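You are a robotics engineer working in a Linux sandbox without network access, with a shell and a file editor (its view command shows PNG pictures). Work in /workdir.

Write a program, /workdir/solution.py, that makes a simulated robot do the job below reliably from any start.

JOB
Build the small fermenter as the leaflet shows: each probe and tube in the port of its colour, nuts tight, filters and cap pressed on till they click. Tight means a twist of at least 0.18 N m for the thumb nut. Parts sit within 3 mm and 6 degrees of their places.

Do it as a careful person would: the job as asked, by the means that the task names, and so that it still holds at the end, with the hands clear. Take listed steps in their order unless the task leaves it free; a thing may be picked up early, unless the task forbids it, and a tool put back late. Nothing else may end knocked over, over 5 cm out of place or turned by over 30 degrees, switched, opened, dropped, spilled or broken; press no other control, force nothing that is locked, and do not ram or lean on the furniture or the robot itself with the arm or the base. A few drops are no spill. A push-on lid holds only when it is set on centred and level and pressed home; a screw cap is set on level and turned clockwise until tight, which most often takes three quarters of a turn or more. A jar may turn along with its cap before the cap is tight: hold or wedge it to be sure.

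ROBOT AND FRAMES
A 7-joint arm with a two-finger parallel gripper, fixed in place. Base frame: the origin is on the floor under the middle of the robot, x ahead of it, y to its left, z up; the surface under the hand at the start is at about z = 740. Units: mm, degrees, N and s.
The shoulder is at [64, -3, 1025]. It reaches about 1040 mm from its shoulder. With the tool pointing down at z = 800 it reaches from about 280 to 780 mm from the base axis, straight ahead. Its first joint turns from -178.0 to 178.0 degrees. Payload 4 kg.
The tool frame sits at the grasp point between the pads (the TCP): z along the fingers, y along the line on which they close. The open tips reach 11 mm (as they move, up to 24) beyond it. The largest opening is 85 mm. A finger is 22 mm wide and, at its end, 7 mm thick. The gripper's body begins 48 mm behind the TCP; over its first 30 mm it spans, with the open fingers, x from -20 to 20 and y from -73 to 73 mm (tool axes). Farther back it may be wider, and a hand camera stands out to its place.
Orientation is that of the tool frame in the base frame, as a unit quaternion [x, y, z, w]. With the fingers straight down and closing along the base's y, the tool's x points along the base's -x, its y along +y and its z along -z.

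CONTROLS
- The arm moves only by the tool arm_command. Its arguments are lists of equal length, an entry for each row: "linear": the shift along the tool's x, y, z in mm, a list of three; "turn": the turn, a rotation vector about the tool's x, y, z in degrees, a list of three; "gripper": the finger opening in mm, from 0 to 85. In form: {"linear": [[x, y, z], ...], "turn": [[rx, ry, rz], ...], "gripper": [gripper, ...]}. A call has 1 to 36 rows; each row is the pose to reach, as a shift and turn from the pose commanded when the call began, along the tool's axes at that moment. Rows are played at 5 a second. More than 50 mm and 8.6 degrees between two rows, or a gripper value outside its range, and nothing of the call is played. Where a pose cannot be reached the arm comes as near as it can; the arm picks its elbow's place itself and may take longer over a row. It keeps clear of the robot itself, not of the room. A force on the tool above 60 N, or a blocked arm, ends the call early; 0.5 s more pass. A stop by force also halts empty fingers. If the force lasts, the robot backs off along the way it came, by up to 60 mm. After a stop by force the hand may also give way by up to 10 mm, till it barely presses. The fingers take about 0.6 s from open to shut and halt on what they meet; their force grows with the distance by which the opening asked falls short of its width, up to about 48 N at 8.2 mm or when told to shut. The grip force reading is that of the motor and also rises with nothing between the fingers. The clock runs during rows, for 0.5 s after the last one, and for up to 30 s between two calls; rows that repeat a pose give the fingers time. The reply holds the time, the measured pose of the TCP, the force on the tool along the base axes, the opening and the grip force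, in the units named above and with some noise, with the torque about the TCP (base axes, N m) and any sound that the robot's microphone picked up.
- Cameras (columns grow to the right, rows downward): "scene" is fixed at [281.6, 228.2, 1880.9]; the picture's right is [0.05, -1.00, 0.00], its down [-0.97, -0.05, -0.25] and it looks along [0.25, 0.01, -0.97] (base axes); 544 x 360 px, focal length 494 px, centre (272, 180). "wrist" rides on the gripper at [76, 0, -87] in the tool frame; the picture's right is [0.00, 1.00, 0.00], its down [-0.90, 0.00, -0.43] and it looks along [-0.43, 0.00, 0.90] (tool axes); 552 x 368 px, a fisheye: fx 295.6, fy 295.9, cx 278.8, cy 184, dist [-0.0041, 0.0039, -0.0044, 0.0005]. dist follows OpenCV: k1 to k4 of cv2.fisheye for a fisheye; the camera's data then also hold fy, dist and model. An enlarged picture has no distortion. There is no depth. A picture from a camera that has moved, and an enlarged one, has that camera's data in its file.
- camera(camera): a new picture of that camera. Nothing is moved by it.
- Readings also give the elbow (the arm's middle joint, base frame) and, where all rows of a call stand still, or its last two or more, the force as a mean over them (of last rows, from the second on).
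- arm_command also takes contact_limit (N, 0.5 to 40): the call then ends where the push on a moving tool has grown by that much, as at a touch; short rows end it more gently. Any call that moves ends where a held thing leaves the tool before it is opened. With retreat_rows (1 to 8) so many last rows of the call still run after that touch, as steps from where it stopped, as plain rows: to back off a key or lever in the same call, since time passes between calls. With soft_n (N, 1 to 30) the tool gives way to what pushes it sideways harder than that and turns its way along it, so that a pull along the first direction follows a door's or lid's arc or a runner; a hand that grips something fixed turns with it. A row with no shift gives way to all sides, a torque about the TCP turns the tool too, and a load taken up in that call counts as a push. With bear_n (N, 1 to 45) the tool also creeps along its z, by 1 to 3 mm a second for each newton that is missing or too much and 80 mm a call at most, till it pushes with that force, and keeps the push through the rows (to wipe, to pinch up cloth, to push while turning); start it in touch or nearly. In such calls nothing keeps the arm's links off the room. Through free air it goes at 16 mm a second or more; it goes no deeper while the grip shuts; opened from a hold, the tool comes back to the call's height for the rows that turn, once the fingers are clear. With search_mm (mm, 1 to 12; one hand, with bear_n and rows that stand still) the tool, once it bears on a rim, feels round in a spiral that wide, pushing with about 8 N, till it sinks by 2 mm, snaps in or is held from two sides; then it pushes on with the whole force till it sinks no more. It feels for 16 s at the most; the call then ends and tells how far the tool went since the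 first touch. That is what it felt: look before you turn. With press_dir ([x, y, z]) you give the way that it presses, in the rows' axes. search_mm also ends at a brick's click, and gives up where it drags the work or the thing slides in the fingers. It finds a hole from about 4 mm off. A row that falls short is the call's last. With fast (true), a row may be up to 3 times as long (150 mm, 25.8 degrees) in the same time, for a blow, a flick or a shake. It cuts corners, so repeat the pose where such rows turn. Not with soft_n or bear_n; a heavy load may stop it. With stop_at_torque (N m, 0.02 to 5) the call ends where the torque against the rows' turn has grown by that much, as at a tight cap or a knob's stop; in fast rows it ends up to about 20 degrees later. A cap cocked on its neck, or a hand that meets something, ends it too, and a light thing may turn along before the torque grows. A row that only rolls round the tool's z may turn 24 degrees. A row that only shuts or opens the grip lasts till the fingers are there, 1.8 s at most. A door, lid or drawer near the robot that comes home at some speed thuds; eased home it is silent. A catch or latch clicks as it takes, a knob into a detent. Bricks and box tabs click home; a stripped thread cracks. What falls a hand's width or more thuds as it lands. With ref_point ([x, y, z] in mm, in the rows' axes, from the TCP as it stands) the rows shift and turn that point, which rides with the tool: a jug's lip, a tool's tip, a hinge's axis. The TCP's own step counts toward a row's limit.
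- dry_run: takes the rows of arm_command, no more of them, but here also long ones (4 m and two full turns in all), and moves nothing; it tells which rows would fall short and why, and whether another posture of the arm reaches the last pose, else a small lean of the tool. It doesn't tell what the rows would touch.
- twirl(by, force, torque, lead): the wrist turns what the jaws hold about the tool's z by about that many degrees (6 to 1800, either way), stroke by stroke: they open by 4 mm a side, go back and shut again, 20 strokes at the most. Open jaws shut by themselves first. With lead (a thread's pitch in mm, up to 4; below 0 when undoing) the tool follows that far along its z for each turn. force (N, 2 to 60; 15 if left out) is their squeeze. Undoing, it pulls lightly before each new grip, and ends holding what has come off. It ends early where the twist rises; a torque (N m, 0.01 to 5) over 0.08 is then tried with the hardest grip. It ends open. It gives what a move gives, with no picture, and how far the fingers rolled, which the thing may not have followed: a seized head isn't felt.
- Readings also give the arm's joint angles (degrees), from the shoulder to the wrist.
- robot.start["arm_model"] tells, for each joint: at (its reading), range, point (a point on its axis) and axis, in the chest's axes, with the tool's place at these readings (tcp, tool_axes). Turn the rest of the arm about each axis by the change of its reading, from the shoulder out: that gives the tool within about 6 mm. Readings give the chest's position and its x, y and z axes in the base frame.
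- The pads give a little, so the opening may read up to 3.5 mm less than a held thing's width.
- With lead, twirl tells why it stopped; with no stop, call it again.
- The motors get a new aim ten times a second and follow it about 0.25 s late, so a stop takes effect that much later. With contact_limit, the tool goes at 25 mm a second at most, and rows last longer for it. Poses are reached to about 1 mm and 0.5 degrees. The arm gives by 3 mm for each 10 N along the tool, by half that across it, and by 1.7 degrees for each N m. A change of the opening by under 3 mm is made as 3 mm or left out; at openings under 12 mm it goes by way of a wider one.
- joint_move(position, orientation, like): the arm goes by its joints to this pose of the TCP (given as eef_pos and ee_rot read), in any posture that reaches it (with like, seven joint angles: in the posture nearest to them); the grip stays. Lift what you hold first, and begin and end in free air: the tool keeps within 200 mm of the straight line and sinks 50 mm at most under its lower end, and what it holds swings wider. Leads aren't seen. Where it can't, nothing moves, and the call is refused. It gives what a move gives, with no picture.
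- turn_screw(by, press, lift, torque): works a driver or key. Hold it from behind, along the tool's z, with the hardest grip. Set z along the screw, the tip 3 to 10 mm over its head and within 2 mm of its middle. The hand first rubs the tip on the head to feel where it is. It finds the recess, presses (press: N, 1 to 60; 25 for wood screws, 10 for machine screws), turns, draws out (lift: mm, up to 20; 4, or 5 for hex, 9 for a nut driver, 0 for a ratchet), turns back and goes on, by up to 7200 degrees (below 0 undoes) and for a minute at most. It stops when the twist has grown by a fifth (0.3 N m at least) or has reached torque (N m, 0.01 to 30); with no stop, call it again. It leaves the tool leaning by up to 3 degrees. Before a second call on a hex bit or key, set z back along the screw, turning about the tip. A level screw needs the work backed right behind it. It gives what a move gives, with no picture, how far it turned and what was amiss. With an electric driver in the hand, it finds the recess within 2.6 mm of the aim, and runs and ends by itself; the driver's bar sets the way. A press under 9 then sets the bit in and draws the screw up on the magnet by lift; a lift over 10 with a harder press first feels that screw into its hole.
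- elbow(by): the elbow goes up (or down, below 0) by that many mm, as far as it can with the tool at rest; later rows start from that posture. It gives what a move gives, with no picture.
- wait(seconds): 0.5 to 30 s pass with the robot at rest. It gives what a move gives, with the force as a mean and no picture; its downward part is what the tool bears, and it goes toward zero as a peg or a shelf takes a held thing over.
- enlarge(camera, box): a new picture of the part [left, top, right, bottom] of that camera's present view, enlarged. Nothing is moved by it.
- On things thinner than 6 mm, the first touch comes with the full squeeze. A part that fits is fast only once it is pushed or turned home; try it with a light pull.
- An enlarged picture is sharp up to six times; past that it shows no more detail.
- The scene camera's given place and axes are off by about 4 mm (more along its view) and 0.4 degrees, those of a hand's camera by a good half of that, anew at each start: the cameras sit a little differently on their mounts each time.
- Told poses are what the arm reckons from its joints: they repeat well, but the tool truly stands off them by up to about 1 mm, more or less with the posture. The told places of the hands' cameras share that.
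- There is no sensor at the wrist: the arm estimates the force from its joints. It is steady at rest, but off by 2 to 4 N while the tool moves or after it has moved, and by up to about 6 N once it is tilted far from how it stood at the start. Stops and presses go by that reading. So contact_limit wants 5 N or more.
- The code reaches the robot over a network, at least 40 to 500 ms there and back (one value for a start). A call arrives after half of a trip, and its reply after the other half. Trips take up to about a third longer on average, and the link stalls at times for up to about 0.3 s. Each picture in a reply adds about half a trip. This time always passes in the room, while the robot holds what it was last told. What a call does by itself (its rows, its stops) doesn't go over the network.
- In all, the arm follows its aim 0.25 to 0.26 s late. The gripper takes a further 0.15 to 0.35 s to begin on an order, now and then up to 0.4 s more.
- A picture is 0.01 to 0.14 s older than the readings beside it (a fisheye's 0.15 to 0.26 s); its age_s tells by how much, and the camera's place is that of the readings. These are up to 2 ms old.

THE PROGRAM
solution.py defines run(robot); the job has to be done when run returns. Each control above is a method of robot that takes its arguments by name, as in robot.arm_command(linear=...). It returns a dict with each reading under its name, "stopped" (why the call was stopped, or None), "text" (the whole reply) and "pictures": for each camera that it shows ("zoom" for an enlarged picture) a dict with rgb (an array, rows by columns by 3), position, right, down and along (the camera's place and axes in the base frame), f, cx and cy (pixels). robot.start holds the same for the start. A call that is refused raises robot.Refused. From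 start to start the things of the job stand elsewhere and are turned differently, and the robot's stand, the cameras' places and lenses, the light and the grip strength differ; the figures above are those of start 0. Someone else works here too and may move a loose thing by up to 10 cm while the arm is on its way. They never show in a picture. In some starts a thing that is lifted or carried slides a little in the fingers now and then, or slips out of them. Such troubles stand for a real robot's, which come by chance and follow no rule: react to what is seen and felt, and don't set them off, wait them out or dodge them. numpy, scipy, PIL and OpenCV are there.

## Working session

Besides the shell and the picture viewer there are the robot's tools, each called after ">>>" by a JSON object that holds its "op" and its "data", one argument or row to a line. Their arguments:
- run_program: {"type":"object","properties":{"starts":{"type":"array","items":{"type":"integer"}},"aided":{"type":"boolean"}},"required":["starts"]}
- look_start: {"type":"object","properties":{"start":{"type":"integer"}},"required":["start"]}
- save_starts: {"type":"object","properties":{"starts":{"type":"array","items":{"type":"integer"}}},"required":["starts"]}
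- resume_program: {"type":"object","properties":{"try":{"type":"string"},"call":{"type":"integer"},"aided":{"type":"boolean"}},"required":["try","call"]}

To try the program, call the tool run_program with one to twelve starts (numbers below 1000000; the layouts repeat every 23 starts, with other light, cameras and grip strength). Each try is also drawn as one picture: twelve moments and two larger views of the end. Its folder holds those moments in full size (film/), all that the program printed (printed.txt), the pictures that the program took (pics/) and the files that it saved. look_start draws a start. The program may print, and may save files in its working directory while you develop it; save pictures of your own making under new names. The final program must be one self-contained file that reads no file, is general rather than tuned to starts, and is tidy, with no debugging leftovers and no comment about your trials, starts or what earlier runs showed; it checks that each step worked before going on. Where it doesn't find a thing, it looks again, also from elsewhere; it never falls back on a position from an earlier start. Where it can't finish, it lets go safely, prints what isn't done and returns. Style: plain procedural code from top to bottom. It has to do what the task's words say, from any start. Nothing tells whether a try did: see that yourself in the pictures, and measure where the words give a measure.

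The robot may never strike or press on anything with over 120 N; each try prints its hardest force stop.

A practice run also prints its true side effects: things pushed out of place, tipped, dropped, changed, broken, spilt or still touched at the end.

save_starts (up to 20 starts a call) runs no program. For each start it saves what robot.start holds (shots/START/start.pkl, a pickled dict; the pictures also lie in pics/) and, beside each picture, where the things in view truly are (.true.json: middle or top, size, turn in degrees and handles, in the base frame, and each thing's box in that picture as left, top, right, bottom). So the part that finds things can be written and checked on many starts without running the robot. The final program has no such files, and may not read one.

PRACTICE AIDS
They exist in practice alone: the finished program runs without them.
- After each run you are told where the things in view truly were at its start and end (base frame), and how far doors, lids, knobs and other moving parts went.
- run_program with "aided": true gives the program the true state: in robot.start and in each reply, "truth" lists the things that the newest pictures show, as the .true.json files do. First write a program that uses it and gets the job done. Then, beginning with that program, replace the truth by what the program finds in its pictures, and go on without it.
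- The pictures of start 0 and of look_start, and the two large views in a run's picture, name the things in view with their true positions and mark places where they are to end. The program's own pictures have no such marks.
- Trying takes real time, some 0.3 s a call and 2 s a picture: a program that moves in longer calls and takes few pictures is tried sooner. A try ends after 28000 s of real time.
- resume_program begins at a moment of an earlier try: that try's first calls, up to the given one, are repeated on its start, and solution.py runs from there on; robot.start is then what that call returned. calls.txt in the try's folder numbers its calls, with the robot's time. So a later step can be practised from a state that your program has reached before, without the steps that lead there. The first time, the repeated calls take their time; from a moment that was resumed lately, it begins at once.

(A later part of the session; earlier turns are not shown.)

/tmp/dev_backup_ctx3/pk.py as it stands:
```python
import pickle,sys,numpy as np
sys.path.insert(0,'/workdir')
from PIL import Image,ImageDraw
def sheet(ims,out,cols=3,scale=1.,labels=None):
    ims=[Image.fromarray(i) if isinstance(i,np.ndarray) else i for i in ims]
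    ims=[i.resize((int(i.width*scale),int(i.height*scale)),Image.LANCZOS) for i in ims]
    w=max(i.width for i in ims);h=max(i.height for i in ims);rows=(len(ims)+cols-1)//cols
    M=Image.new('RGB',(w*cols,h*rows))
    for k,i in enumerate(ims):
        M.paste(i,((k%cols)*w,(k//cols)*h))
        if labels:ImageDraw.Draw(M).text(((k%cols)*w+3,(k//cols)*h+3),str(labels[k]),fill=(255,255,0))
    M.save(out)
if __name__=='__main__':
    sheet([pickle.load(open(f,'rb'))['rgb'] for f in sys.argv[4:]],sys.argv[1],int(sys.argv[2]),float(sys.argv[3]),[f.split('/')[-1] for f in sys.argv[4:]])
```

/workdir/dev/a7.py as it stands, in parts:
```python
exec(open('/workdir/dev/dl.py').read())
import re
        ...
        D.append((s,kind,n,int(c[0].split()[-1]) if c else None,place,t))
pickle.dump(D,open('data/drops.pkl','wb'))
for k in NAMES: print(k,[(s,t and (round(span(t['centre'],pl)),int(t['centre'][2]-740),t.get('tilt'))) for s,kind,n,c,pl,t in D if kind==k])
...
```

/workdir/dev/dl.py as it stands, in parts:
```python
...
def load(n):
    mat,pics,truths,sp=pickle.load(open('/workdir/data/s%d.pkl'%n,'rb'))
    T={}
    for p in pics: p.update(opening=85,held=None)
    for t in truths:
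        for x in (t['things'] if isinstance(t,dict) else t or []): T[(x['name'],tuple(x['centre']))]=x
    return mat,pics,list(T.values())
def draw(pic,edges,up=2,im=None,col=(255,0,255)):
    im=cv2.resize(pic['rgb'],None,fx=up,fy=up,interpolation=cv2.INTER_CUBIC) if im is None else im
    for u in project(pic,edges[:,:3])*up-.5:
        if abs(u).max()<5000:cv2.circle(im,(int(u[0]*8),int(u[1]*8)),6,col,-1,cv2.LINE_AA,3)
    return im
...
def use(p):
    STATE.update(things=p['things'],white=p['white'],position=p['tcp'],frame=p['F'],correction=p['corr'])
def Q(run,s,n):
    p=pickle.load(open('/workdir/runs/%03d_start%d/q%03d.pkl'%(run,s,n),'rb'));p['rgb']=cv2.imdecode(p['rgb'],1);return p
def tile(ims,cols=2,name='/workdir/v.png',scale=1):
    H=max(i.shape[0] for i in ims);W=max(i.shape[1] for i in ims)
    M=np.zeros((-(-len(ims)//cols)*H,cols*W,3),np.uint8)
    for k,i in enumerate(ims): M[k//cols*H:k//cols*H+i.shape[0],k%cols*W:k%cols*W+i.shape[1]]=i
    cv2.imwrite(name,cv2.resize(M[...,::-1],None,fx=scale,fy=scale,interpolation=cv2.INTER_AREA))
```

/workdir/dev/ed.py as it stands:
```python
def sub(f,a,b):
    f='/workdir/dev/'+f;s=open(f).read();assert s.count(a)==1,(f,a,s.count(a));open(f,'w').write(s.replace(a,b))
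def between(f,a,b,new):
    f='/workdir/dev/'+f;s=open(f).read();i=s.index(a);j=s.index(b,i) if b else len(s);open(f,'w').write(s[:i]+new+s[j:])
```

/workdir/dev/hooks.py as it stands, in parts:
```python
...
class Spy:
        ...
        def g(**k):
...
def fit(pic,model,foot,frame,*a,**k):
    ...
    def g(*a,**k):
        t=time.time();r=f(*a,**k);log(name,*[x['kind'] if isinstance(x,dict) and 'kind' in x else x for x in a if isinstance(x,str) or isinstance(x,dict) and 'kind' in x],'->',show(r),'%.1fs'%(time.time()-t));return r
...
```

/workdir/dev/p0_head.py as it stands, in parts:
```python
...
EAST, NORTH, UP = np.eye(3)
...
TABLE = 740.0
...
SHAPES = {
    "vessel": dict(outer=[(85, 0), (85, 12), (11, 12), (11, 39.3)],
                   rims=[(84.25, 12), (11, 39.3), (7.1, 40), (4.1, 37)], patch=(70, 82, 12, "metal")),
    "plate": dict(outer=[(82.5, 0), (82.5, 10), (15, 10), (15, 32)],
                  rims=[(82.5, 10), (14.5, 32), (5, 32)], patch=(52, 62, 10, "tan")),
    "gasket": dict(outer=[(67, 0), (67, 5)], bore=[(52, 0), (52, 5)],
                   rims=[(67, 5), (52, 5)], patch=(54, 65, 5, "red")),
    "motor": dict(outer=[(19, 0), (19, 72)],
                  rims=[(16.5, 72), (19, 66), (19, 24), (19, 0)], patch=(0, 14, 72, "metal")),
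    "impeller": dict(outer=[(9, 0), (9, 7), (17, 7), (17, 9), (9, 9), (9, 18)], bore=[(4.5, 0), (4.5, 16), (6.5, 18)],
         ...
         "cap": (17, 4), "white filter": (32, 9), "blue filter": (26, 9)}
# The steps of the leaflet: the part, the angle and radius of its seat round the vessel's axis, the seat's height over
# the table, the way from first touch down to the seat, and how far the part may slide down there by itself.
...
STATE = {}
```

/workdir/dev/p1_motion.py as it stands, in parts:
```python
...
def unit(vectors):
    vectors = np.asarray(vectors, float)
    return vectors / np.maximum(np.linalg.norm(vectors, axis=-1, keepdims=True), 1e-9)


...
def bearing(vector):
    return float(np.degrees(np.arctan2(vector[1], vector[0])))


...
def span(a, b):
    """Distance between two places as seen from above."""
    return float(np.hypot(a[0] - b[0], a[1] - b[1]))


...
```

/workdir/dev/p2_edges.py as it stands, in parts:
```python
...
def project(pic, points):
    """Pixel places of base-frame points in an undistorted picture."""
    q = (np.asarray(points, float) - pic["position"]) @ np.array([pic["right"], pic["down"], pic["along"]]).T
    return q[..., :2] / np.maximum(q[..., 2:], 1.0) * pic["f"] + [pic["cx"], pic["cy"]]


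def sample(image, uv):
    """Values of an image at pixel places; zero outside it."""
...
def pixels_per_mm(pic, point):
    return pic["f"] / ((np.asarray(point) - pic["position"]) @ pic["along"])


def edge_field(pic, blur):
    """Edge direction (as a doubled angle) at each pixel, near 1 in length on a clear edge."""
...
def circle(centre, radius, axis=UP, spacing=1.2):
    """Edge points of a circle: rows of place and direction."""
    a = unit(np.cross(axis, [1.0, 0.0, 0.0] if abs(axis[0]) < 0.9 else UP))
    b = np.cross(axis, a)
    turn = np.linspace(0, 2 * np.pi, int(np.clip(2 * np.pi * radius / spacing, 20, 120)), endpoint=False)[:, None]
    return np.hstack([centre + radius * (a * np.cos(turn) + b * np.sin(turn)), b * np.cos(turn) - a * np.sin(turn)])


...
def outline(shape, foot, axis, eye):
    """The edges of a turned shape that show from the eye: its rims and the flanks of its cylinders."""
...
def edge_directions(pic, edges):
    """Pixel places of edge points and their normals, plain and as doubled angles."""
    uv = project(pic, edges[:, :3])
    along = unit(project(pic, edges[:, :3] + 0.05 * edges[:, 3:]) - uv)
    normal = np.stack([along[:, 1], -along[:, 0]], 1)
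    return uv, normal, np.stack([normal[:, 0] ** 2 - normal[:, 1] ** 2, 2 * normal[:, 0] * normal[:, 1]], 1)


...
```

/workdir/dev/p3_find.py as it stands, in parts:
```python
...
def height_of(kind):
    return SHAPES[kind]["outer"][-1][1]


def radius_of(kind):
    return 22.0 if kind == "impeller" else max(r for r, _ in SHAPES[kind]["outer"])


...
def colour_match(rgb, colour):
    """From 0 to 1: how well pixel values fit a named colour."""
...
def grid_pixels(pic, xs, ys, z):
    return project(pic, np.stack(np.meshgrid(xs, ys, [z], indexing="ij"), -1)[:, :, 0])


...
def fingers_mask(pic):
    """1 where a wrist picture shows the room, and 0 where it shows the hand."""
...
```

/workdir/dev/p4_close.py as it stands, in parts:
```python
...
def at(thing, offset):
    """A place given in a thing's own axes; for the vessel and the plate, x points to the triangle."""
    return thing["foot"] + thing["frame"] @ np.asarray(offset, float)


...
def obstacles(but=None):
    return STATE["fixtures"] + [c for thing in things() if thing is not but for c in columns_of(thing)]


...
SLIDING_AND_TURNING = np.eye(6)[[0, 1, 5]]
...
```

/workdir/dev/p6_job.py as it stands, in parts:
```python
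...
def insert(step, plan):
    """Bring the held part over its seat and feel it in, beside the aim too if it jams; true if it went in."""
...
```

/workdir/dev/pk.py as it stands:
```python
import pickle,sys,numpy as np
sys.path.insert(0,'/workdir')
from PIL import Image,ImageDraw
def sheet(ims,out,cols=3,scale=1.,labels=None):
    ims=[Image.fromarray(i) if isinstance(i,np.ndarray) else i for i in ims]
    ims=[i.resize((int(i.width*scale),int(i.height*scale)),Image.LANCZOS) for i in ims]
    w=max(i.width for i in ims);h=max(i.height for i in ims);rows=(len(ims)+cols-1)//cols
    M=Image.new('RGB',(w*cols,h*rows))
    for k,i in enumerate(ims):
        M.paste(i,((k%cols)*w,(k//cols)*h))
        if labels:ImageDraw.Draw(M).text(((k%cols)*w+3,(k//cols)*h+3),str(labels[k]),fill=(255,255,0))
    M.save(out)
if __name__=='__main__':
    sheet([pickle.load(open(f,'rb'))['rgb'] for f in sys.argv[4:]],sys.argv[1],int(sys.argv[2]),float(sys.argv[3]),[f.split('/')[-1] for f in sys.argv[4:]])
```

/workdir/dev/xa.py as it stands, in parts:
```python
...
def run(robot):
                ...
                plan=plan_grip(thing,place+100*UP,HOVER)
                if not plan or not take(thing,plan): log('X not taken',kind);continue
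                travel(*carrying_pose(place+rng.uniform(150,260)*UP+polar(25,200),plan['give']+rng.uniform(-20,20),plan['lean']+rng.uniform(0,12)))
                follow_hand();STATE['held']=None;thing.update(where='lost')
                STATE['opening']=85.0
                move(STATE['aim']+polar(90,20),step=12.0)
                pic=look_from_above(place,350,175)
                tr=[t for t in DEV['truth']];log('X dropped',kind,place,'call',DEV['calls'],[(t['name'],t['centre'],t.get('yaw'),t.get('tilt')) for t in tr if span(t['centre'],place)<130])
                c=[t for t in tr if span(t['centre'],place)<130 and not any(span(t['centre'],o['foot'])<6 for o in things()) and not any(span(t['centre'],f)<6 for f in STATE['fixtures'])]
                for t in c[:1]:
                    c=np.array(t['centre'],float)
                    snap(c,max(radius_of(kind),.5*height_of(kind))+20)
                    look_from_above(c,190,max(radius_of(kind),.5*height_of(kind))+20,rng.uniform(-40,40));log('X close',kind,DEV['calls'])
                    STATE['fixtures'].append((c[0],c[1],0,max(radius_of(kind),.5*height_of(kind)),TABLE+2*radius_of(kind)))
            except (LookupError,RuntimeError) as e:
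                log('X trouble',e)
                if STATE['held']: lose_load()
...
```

View /workdir/v.png

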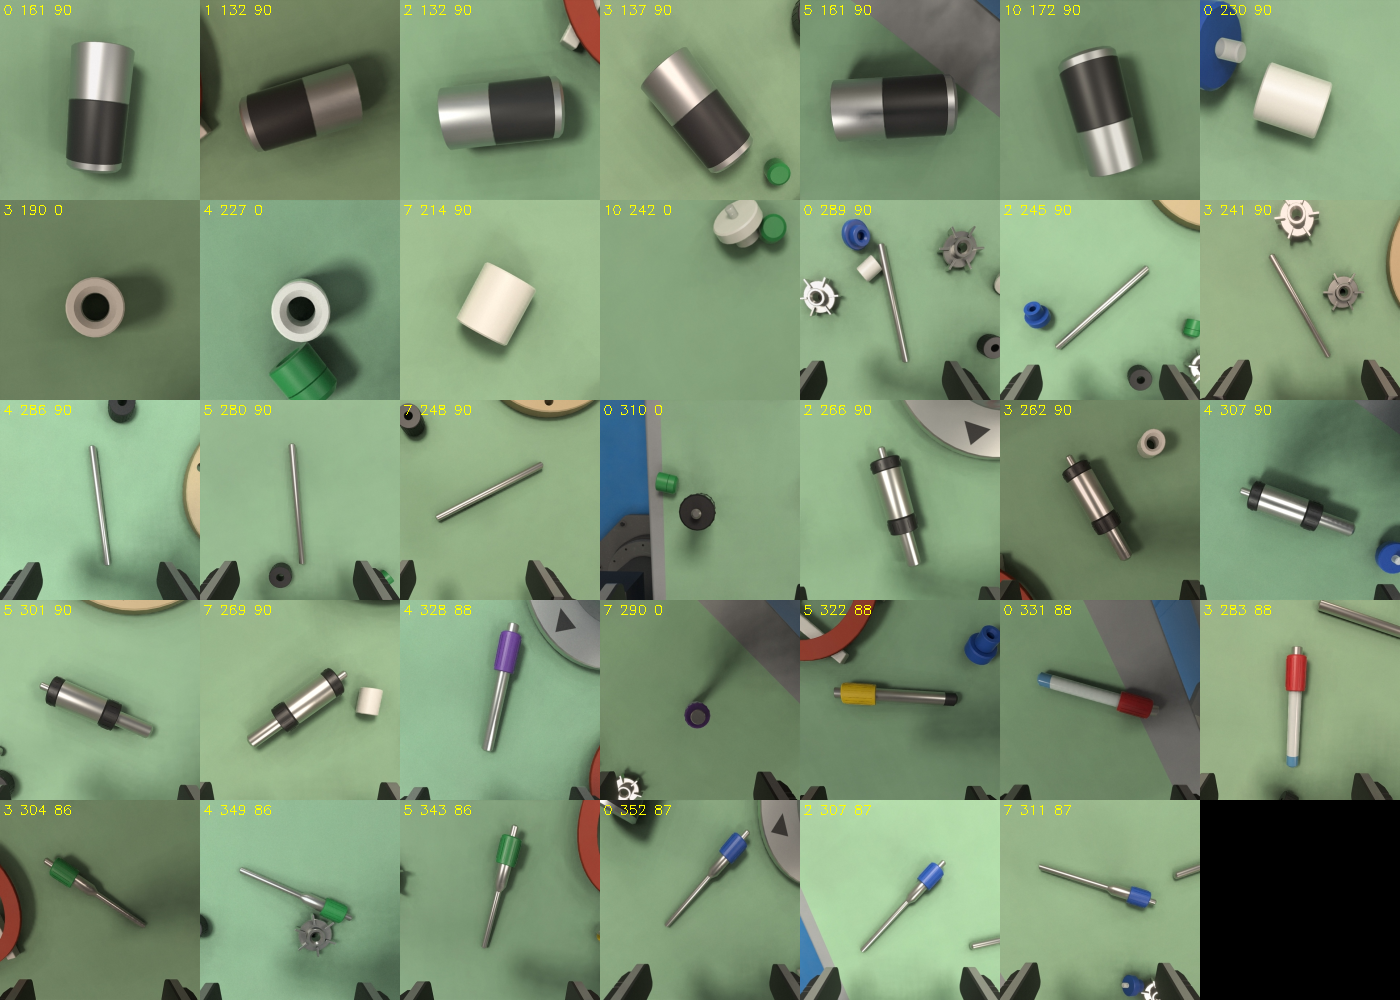

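```bash
cd /workdir; python - <<'E'
import sys;sys.path.insert(0,'dev')
from ed import *
sub('p0_head.py','''dict(outer=[(19, 0), (19, 72)],
                  rims=[(16.5, 72), (19, 66), (19, 24), (19, 0)],''','''dict(outer=[(19, 0), (19, 69.5), (16.5, 72)],
                  rims=[(16.5, 72), (19, 69.5), (19, 66.5), (19, 31), (19, 0)],''')
sub('p0_head.py','''# The steps of the leaflet:''','''# Parts that may topple: the tilts at which they come to rest, a band of colour (from, to, colour) and the height on
# their axis at which the fingers take them then.
FALLEN = {"shaft": ((90,), (10, 124, "metal"), 116), "sleeve": ((90,), (3, 17, "white"), 14),
          "nut": ((90,), (3, 12, "black"), 11), "purple probe": ((88,), (78, 102, "purple"), 90),
          "yellow probe": ((88,), (78, 102, "yellow"), 90), "red probe": ((88,), (78, 102, "red"), 90),
          "condenser": ((90,), (79, 84, "black"), 78), "harvest tube": ((86,), (88, 104, "green"), 96),
          "sparger": ((87,), (103, 119, "blue"), 111), "motor": ((90, 180), (34, 63, "black"), 50),
          "cap": ((90, 180), (3, 15, "green"), 13), "white filter": ((56, 90, 150), (4, 17, "white"), 14.5),
          "blue filter": ((68, 90, 142), (4, 17, "blue"), 14.5)}
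# The steps of the leaflet:''')
open('dev/p3_find.py','a').write('''# ---------------------------------------------------------------- finding a part that has toppled

def resting(kind, place, tilt, toward):
    """Foot and frame of a part that rests on the table with its middle over a place and its top tilted toward a bearing."""
    frame = Rotation.from_euler("ZY", [toward, tilt], degrees=True).as_matrix()
    lowest = min(z * frame[2, 2] - r * abs(frame[2, 0]) for r, z in SHAPES[kind]["outer"])
    return np.r_[place[:2] - frame[:2, 2] * height_of(kind) / 2, TABLE - lowest], frame


def band_points(kind, foot, frame, eye):
    """Points that the eye sees within a part's band of colour."""
    start, end, _ = FALLEN[kind][1]
    radii, heights = np.array(SHAPES[kind]["outer"], float).T
    side = unit(np.cross(frame[:, 2], eye - foot))
    return np.array([foot + z * frame[:, 2] + share * np.interp(z, heights, radii) * side
                     for z in np.linspace(start, end, 9) for share in (-0.6, -0.4, 0.4, 0.6)])


def overhead(pic, centre, reach, step):
    """A picture redrawn, step mm to a pixel, as from a camera at the same place that looks straight down."""
    grid, eye = np.arange(-reach + step / 2, reach, step), pic["position"]
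    uv = grid_pixels(pic, centre[0] + grid, centre[1] + grid, centre[2])
    return dict(rgb=sample(pic["rgb"], uv), room=sample(fingers_mask(pic), uv), position=eye, right=NORTH, down=EAST,
                along=-UP, f=(eye[2] - centre[2]) / step, cx=(reach + eye[1] - centre[1]) / step,
                cy=(reach + eye[0] - centre[0]) / step)


def correlate(image, offsets, weights):
    """At each pixel, the weighted mean of an image over a pattern of pixel offsets (column, row)."""
    offsets = np.round(offsets).astype(int)
    reach = np.abs(offsets).max()
    kernel = np.zeros((2 * reach + 1, 2 * reach + 1), np.float32)
    np.add.at(kernel, (offsets[:, 1] + reach, offsets[:, 0] + reach), weights)
    return cv2.filter2D(np.ascontiguousarray(image, np.float32), -1, kernel / len(offsets), borderType=cv2.BORDER_CONSTANT)


def resting_guesses(pic, thing, centre, reach, step):
    """For each way that a part may rest: its likeliest place in a picture, as likeness, foot and frame; best first."""
    kind, eye = thing["kind"], pic["position"]
    tilts, (_, _, colour), _ = FALLEN[kind]
    centre, size = np.r_[centre[:2], TABLE + radius_of(kind)], max(radius_of(kind), height_of(kind) / 2)
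    view = overhead(pic, centre, reach + size + 5, step)
    field, tinted = edge_field(view, 1.2) * view["room"][..., None], colour_match(view["rgb"], colour) * view["room"]
    middle, free = project(view, centre), np.ones(tinted.shape, np.float32)
    for x, y, inner, outer, top in obstacles(but=thing):
        for z in np.linspace(TABLE, top, 6):
            cv2.circle(free, np.round(project(view, (x, y, z))).astype(int).tolist(), int(outer / step), 0.0, -1)
    guesses = []
    for tilt in (0, *tilts):
        for toward in np.arange(0, 360, min(15.0, 270 / size)) if tilt % 180 else (0.0,):
            foot, frame = resting(kind, centre, tilt, toward)
            uv, _, doubled = edge_directions(view, outline(SHAPES[kind], foot, frame[:, 2], eye))
            edges = sum(correlate(field[..., i], uv - middle, doubled[:, i]) for i in range(2))
            tint = correlate(tinted, project(view, band_points(kind, foot, frame, eye)) - middle, 1.0)
            likeness = free * edges * np.sqrt(np.maximum(tint, 0))
            i, j = np.unravel_index(np.argmax(likeness), likeness.shape)
            guesses.append((float(likeness[i, j]), foot + step * np.r_[i + 0.5 - middle[1], j + 0.5 - middle[0], 0], frame))
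    return sorted(guesses, key=lambda guess: -guess[0])


''')
E
cat > dev/a8.py <<'E'
exec(open('/workdir/dev/dl.py').read())
D=pickle.load(open('data/drops.pkl','rb'))
kinds=sys.argv[1].split(',')
ims=[]
for s,kind,n,c,pl,t in sorted(D,key=lambda d:d[1]):
    if kind not in FALLEN or kinds!=['all'] and kind not in kinds or s in(1,): continue
    if t and span(t['centre'],pl)>160: continue
    p=Q(27,s,n);use(p);STATE['fixtures']=[]
    t0=time.time();g=resting_guesses(p,dict(kind=kind),pl,170,1.6);sc,f,F=g[0]
    m=f+F[:,2]*height_of(kind)/2
    other=[x for x in g if span(x[1]+x[2][:,2]*height_of(kind)/2,m)>25]
    print(s,n,kind,'%.2f'%sc,'next %.2f'%(other[0][0] if other else 0),'tilt %.0f'%np.degrees(np.arccos(F[2,2])),t and (round(span(m,t['centre']),1),t['tilt']),'%.1fs'%(time.time()-t0))
    im=draw(p,outline(SHAPES[kind],f,F[:,2],p['position'])[::3],3);u=(project(p,m)*3).astype(int);R=int(3*pixels_per_mm(p,m)*(height_of(kind)*.5+14))
    im=cv2.copyMakeBorder(im,R,R,R,R,0)[u[1]:u[1]+2*R,u[0]:u[0]+2*R]
    if im.size:
        im=cv2.resize(im,(200,200),interpolation=cv2.INTER_AREA);cv2.putText(im,'%d %d %.2f'%(s,n,sc),(3,14),0,.45,(255,255,0));ims.append(im)
tile(ims,7)
E
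python dev/a8.py all
```

```text
0 194 blue filter 0.87 next 0.39 tilt 0 None 0.5s
2 165 blue filter 0.71 next 0.39 tilt 142 None 0.5s
4 191 blue filter 0.82 next 0.35 tilt 0 None 0.5s
5 195 blue filter 0.69 next 0.19 tilt 142 None 0.6s
7 177 blue filter 0.58 next 0.40 tilt 142 None 0.5s
10 206 blue filter 0.87 next 0.41 tilt 0 None 0.6s
0 210 cap 0.55 next 0.28 tilt 180 None 0.2s
2 181 cap 0.50 next 0.00 tilt 180 None 0.2s
4 207 cap 0.47 next 0.00 tilt 180 None 0.1s
5 211 cap 0.57 next 0.00 tilt 180 None 0.1s
7 194 cap 0.53 next 0.26 tilt 180 None 0.1s
10 222 cap 0.57 next 0.00 tilt 180 None 0.2s
0 306 condenser 0.73 next 0.22 tilt 0 (7.4, 0) 1.4s
2 262 condenser 0.25 next 0.23 tilt 90 (6.7, 90) 1.3s
3 258 condenser 0.29 next 0.26 tilt 0 (159.7, 90) 1.3s
4 303 condenser 0.47 next 0.27 tilt 0 (224.7, 90) 1.2s
5 297 condenser 0.66 next 0.22 tilt 0 (108.1, 90) 1.2s
7 265 condenser 0.27 next 0.26 tilt 0 (267.6, 90) 1.1s
3 300 harvest tube 0.34 next 0.28 tilt 86 (4.3, 86) 1.1s
4 345 harvest tube 0.41 next 0.33 tilt 0 (40.3, 86) 1.1s
5 339 harvest tube 0.37 next 0.22 tilt 86 (5.2, 86) 1.1s
0 157 motor 0.40 next 0.17 tilt 180 (19.2, 90) 0.8s
2 128 motor 0.48 next 0.32 tilt 180 (19.6, 90) 0.8s
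3 133 motor 0.44 next 0.42 tilt 180 (19.4, 90) 0.8s
5 157 motor 0.39 next 0.37 tilt 180 (19.7, 90) 0.8s
10 168 motor 0.42 next 0.23 tilt 90 (1.2, 90) 0.8s
2 202 nut 0.69 next 0.55 tilt 0 (0.4, 0) 0.2s
4 244 nut 0.71 next 0.12 tilt 0 None 0.1s
5 243 nut 0.68 next 0.00 tilt 0 None 0.1s
10 258 nut 0.71 next 0.22 tilt 0 None 0.1s
4 324 purple probe 0.41 next 0.29 tilt 88 (0.7, 88) 1.1s
7 286 purple probe 0.41 next 0.22 tilt 0 (1.2, 0) 1.1s
0 327 red probe 0.54 next 0.35 tilt 88 (2.4, 88) 1.1s
3 279 red probe 0.52 next 0.25 tilt 88 (1.6, 88) 1.1s
0 285 shaft 0.75 next 0.56 tilt 0 (86.5, 90) 1.1s
2 241 shaft 0.55 next 0.49 tilt 90 (248.7, 90) 1.1s
3 237 shaft 0.71 next 0.46 tilt 0 (52.1, 90) 1.1s
4 282 shaft 0.57 next 0.43 tilt 0 (194.4, 90) 1.1s
5 276 shaft 0.48 next 0.43 tilt 0 (224.3, 90) 1.1s
7 244 shaft 0.54 next 0.36 tilt 90 (1.4, 90) 1.1s
0 226 sleeve 0.49 next 0.18 tilt 90 (0.7, 90) 0.1s
3 186 sleeve 0.42 next 0.40 tilt 0 (0.9, 0) 0.1s
4 223 sleeve 0.35 next 0.00 tilt 90 (1.5, 0) 0.1s
7 210 sleeve 0.53 next 0.40 tilt 90 (1.2, 90) 0.1s
10 238 sleeve 0.47 next 0.38 tilt 0 (145.6, 0) 0.1s
0 348 sparger 0.47 next 0.33 tilt 87 (0.9, 87) 1.2s
2 303 sparger 0.42 next 0.36 tilt 87 (1.7, 87) 1.4s
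7 307 sparger 0.43 next 0.41 tilt 87 (1.3, 87) 1.4s
0 178 white filter 0.29 next 0.27 tilt 90 None 0.9s
2 149 white filter 0.43 next 0.30 tilt 150 None 0.9s
3 154 white filter 0.77 next 0.43 tilt 0 None 0.9s
4 174 white filter 0.76 next 0.00 tilt 0 None 0.9s
5 178 white filter 0.53 next 0.29 tilt 56 None 0.9s
10 189 white filter 0.54 next 0.00 tilt 150 None 0.9s
5 318 yellow probe 0.44 next 0.27 tilt 88 (2.8, 88) 1.1s
```

View /workdir/v.png

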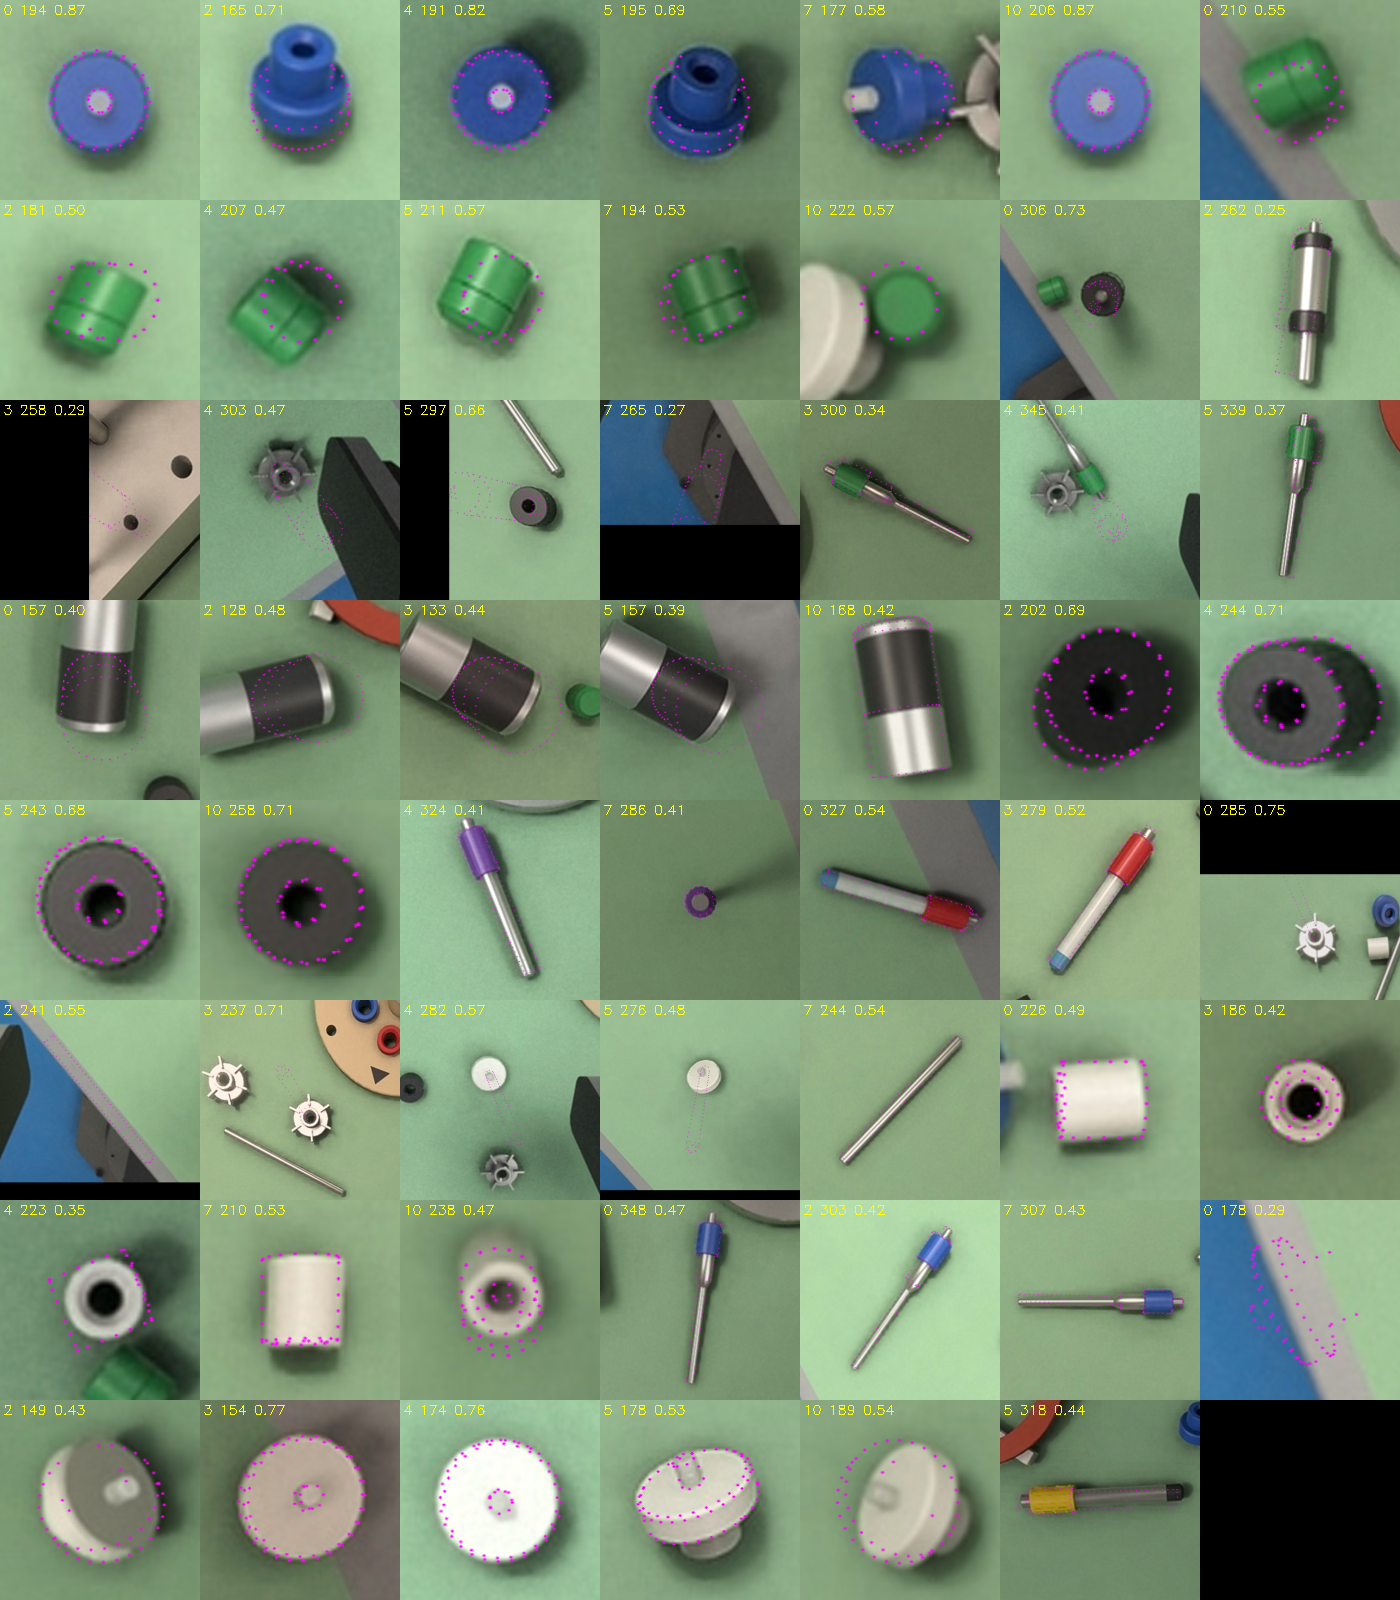

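```bash
cd /workdir; cat > dev/a9.py <<'E'
exec(open('/workdir/dev/dl.py').read())
D=pickle.load(open('data/drops.pkl','rb'))
ims=[]
for want in ((2,'condenser'),(2,'motor'),(4,'purple probe'),(3,'red probe'),(5,'harvest tube'),(2,'sparger')):
    s,kind,n,c,pl,t=[d for d in D if d[:2]==want][0]
    p=Q(27,s,c);use(p);STATE['fixtures']=[];STATE['things']=[]
    g=[x for x in resting_guesses(p,dict(kind=kind),np.array(t['centre'],float),8,0.8) if abs(x[2][2,2])<.5]
    f,F,sc=fit(p,lambda f,r:outline(SHAPES[kind],f,r[:,2],p['position']),*g[0][1:],SLIDING_AND_TURNING,[5,5,5],3)
    side=unit(np.cross(F[:,2],p['position']-f));k=9
    zs=np.arange(-4,136,1/k);ys=np.arange(-14 if kind!='motor' else -21,14 if kind!='motor' else 21,1/k)
    im=sample(p['rgb'],project(p,f+zs[None,:,None]*F[:,2]+ys[:,None,None]*side)).copy()
    for z in range(0,135,5): cv2.line(im,(int((z+4)*k),0),(int((z+4)*k),14 if z%10==0 else 7),(255,0,0));z%10 or cv2.putText(im,str(z),(int((z+4)*k)+2,22),0,.35,(255,255,0))
    for r,z in SHAPES[kind]['outer']:
        for sg in(-1,1): cv2.circle(im,(int((z+4)*k),int((sg*r-ys[0])*k)),2,(255,0,255),-1)
    print(kind,sc,f+F[:,2]*height_of(kind)/2,t['centre']);ims.append(im)
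cv2.imwrite('v.png',np.vstack(ims)[...,::-1])
E
python dev/a9.py; python - <<'E'
exec(open('/workdir/dev/dl.py').read())
import os
tile([Q(26,8,n)['rgb'] for n in (721,751)]+[cv2.resize(Q(27,4,227)['rgb'][330:,150:372],(552,552))],3,'/workdir/v2.png',.8)
E
```

```text
condenser 0.29800874090145496 [541.2  227.44 751.2 ] [540.0, 228.0, 752.0]
motor 0.431834525444604 [477.04  39.58 759.  ] [477.0, 40.0, 759.0]
purple probe 0.5307245593423295 [494.36  83.46 748.13] [495.0, 83.0, 748.0]
red probe 0.6668074153918224 [355.24 437.16 748.13] [355.0, 437.0, 748.0]
harvest tube 0.47396684182286347 [454.32  47.04 747.04] [454.0, 47.0, 747.0]
sparger 0.45251585525056665 [351.5  537.53 747.08] [350.0, 538.0, 747.0]
```

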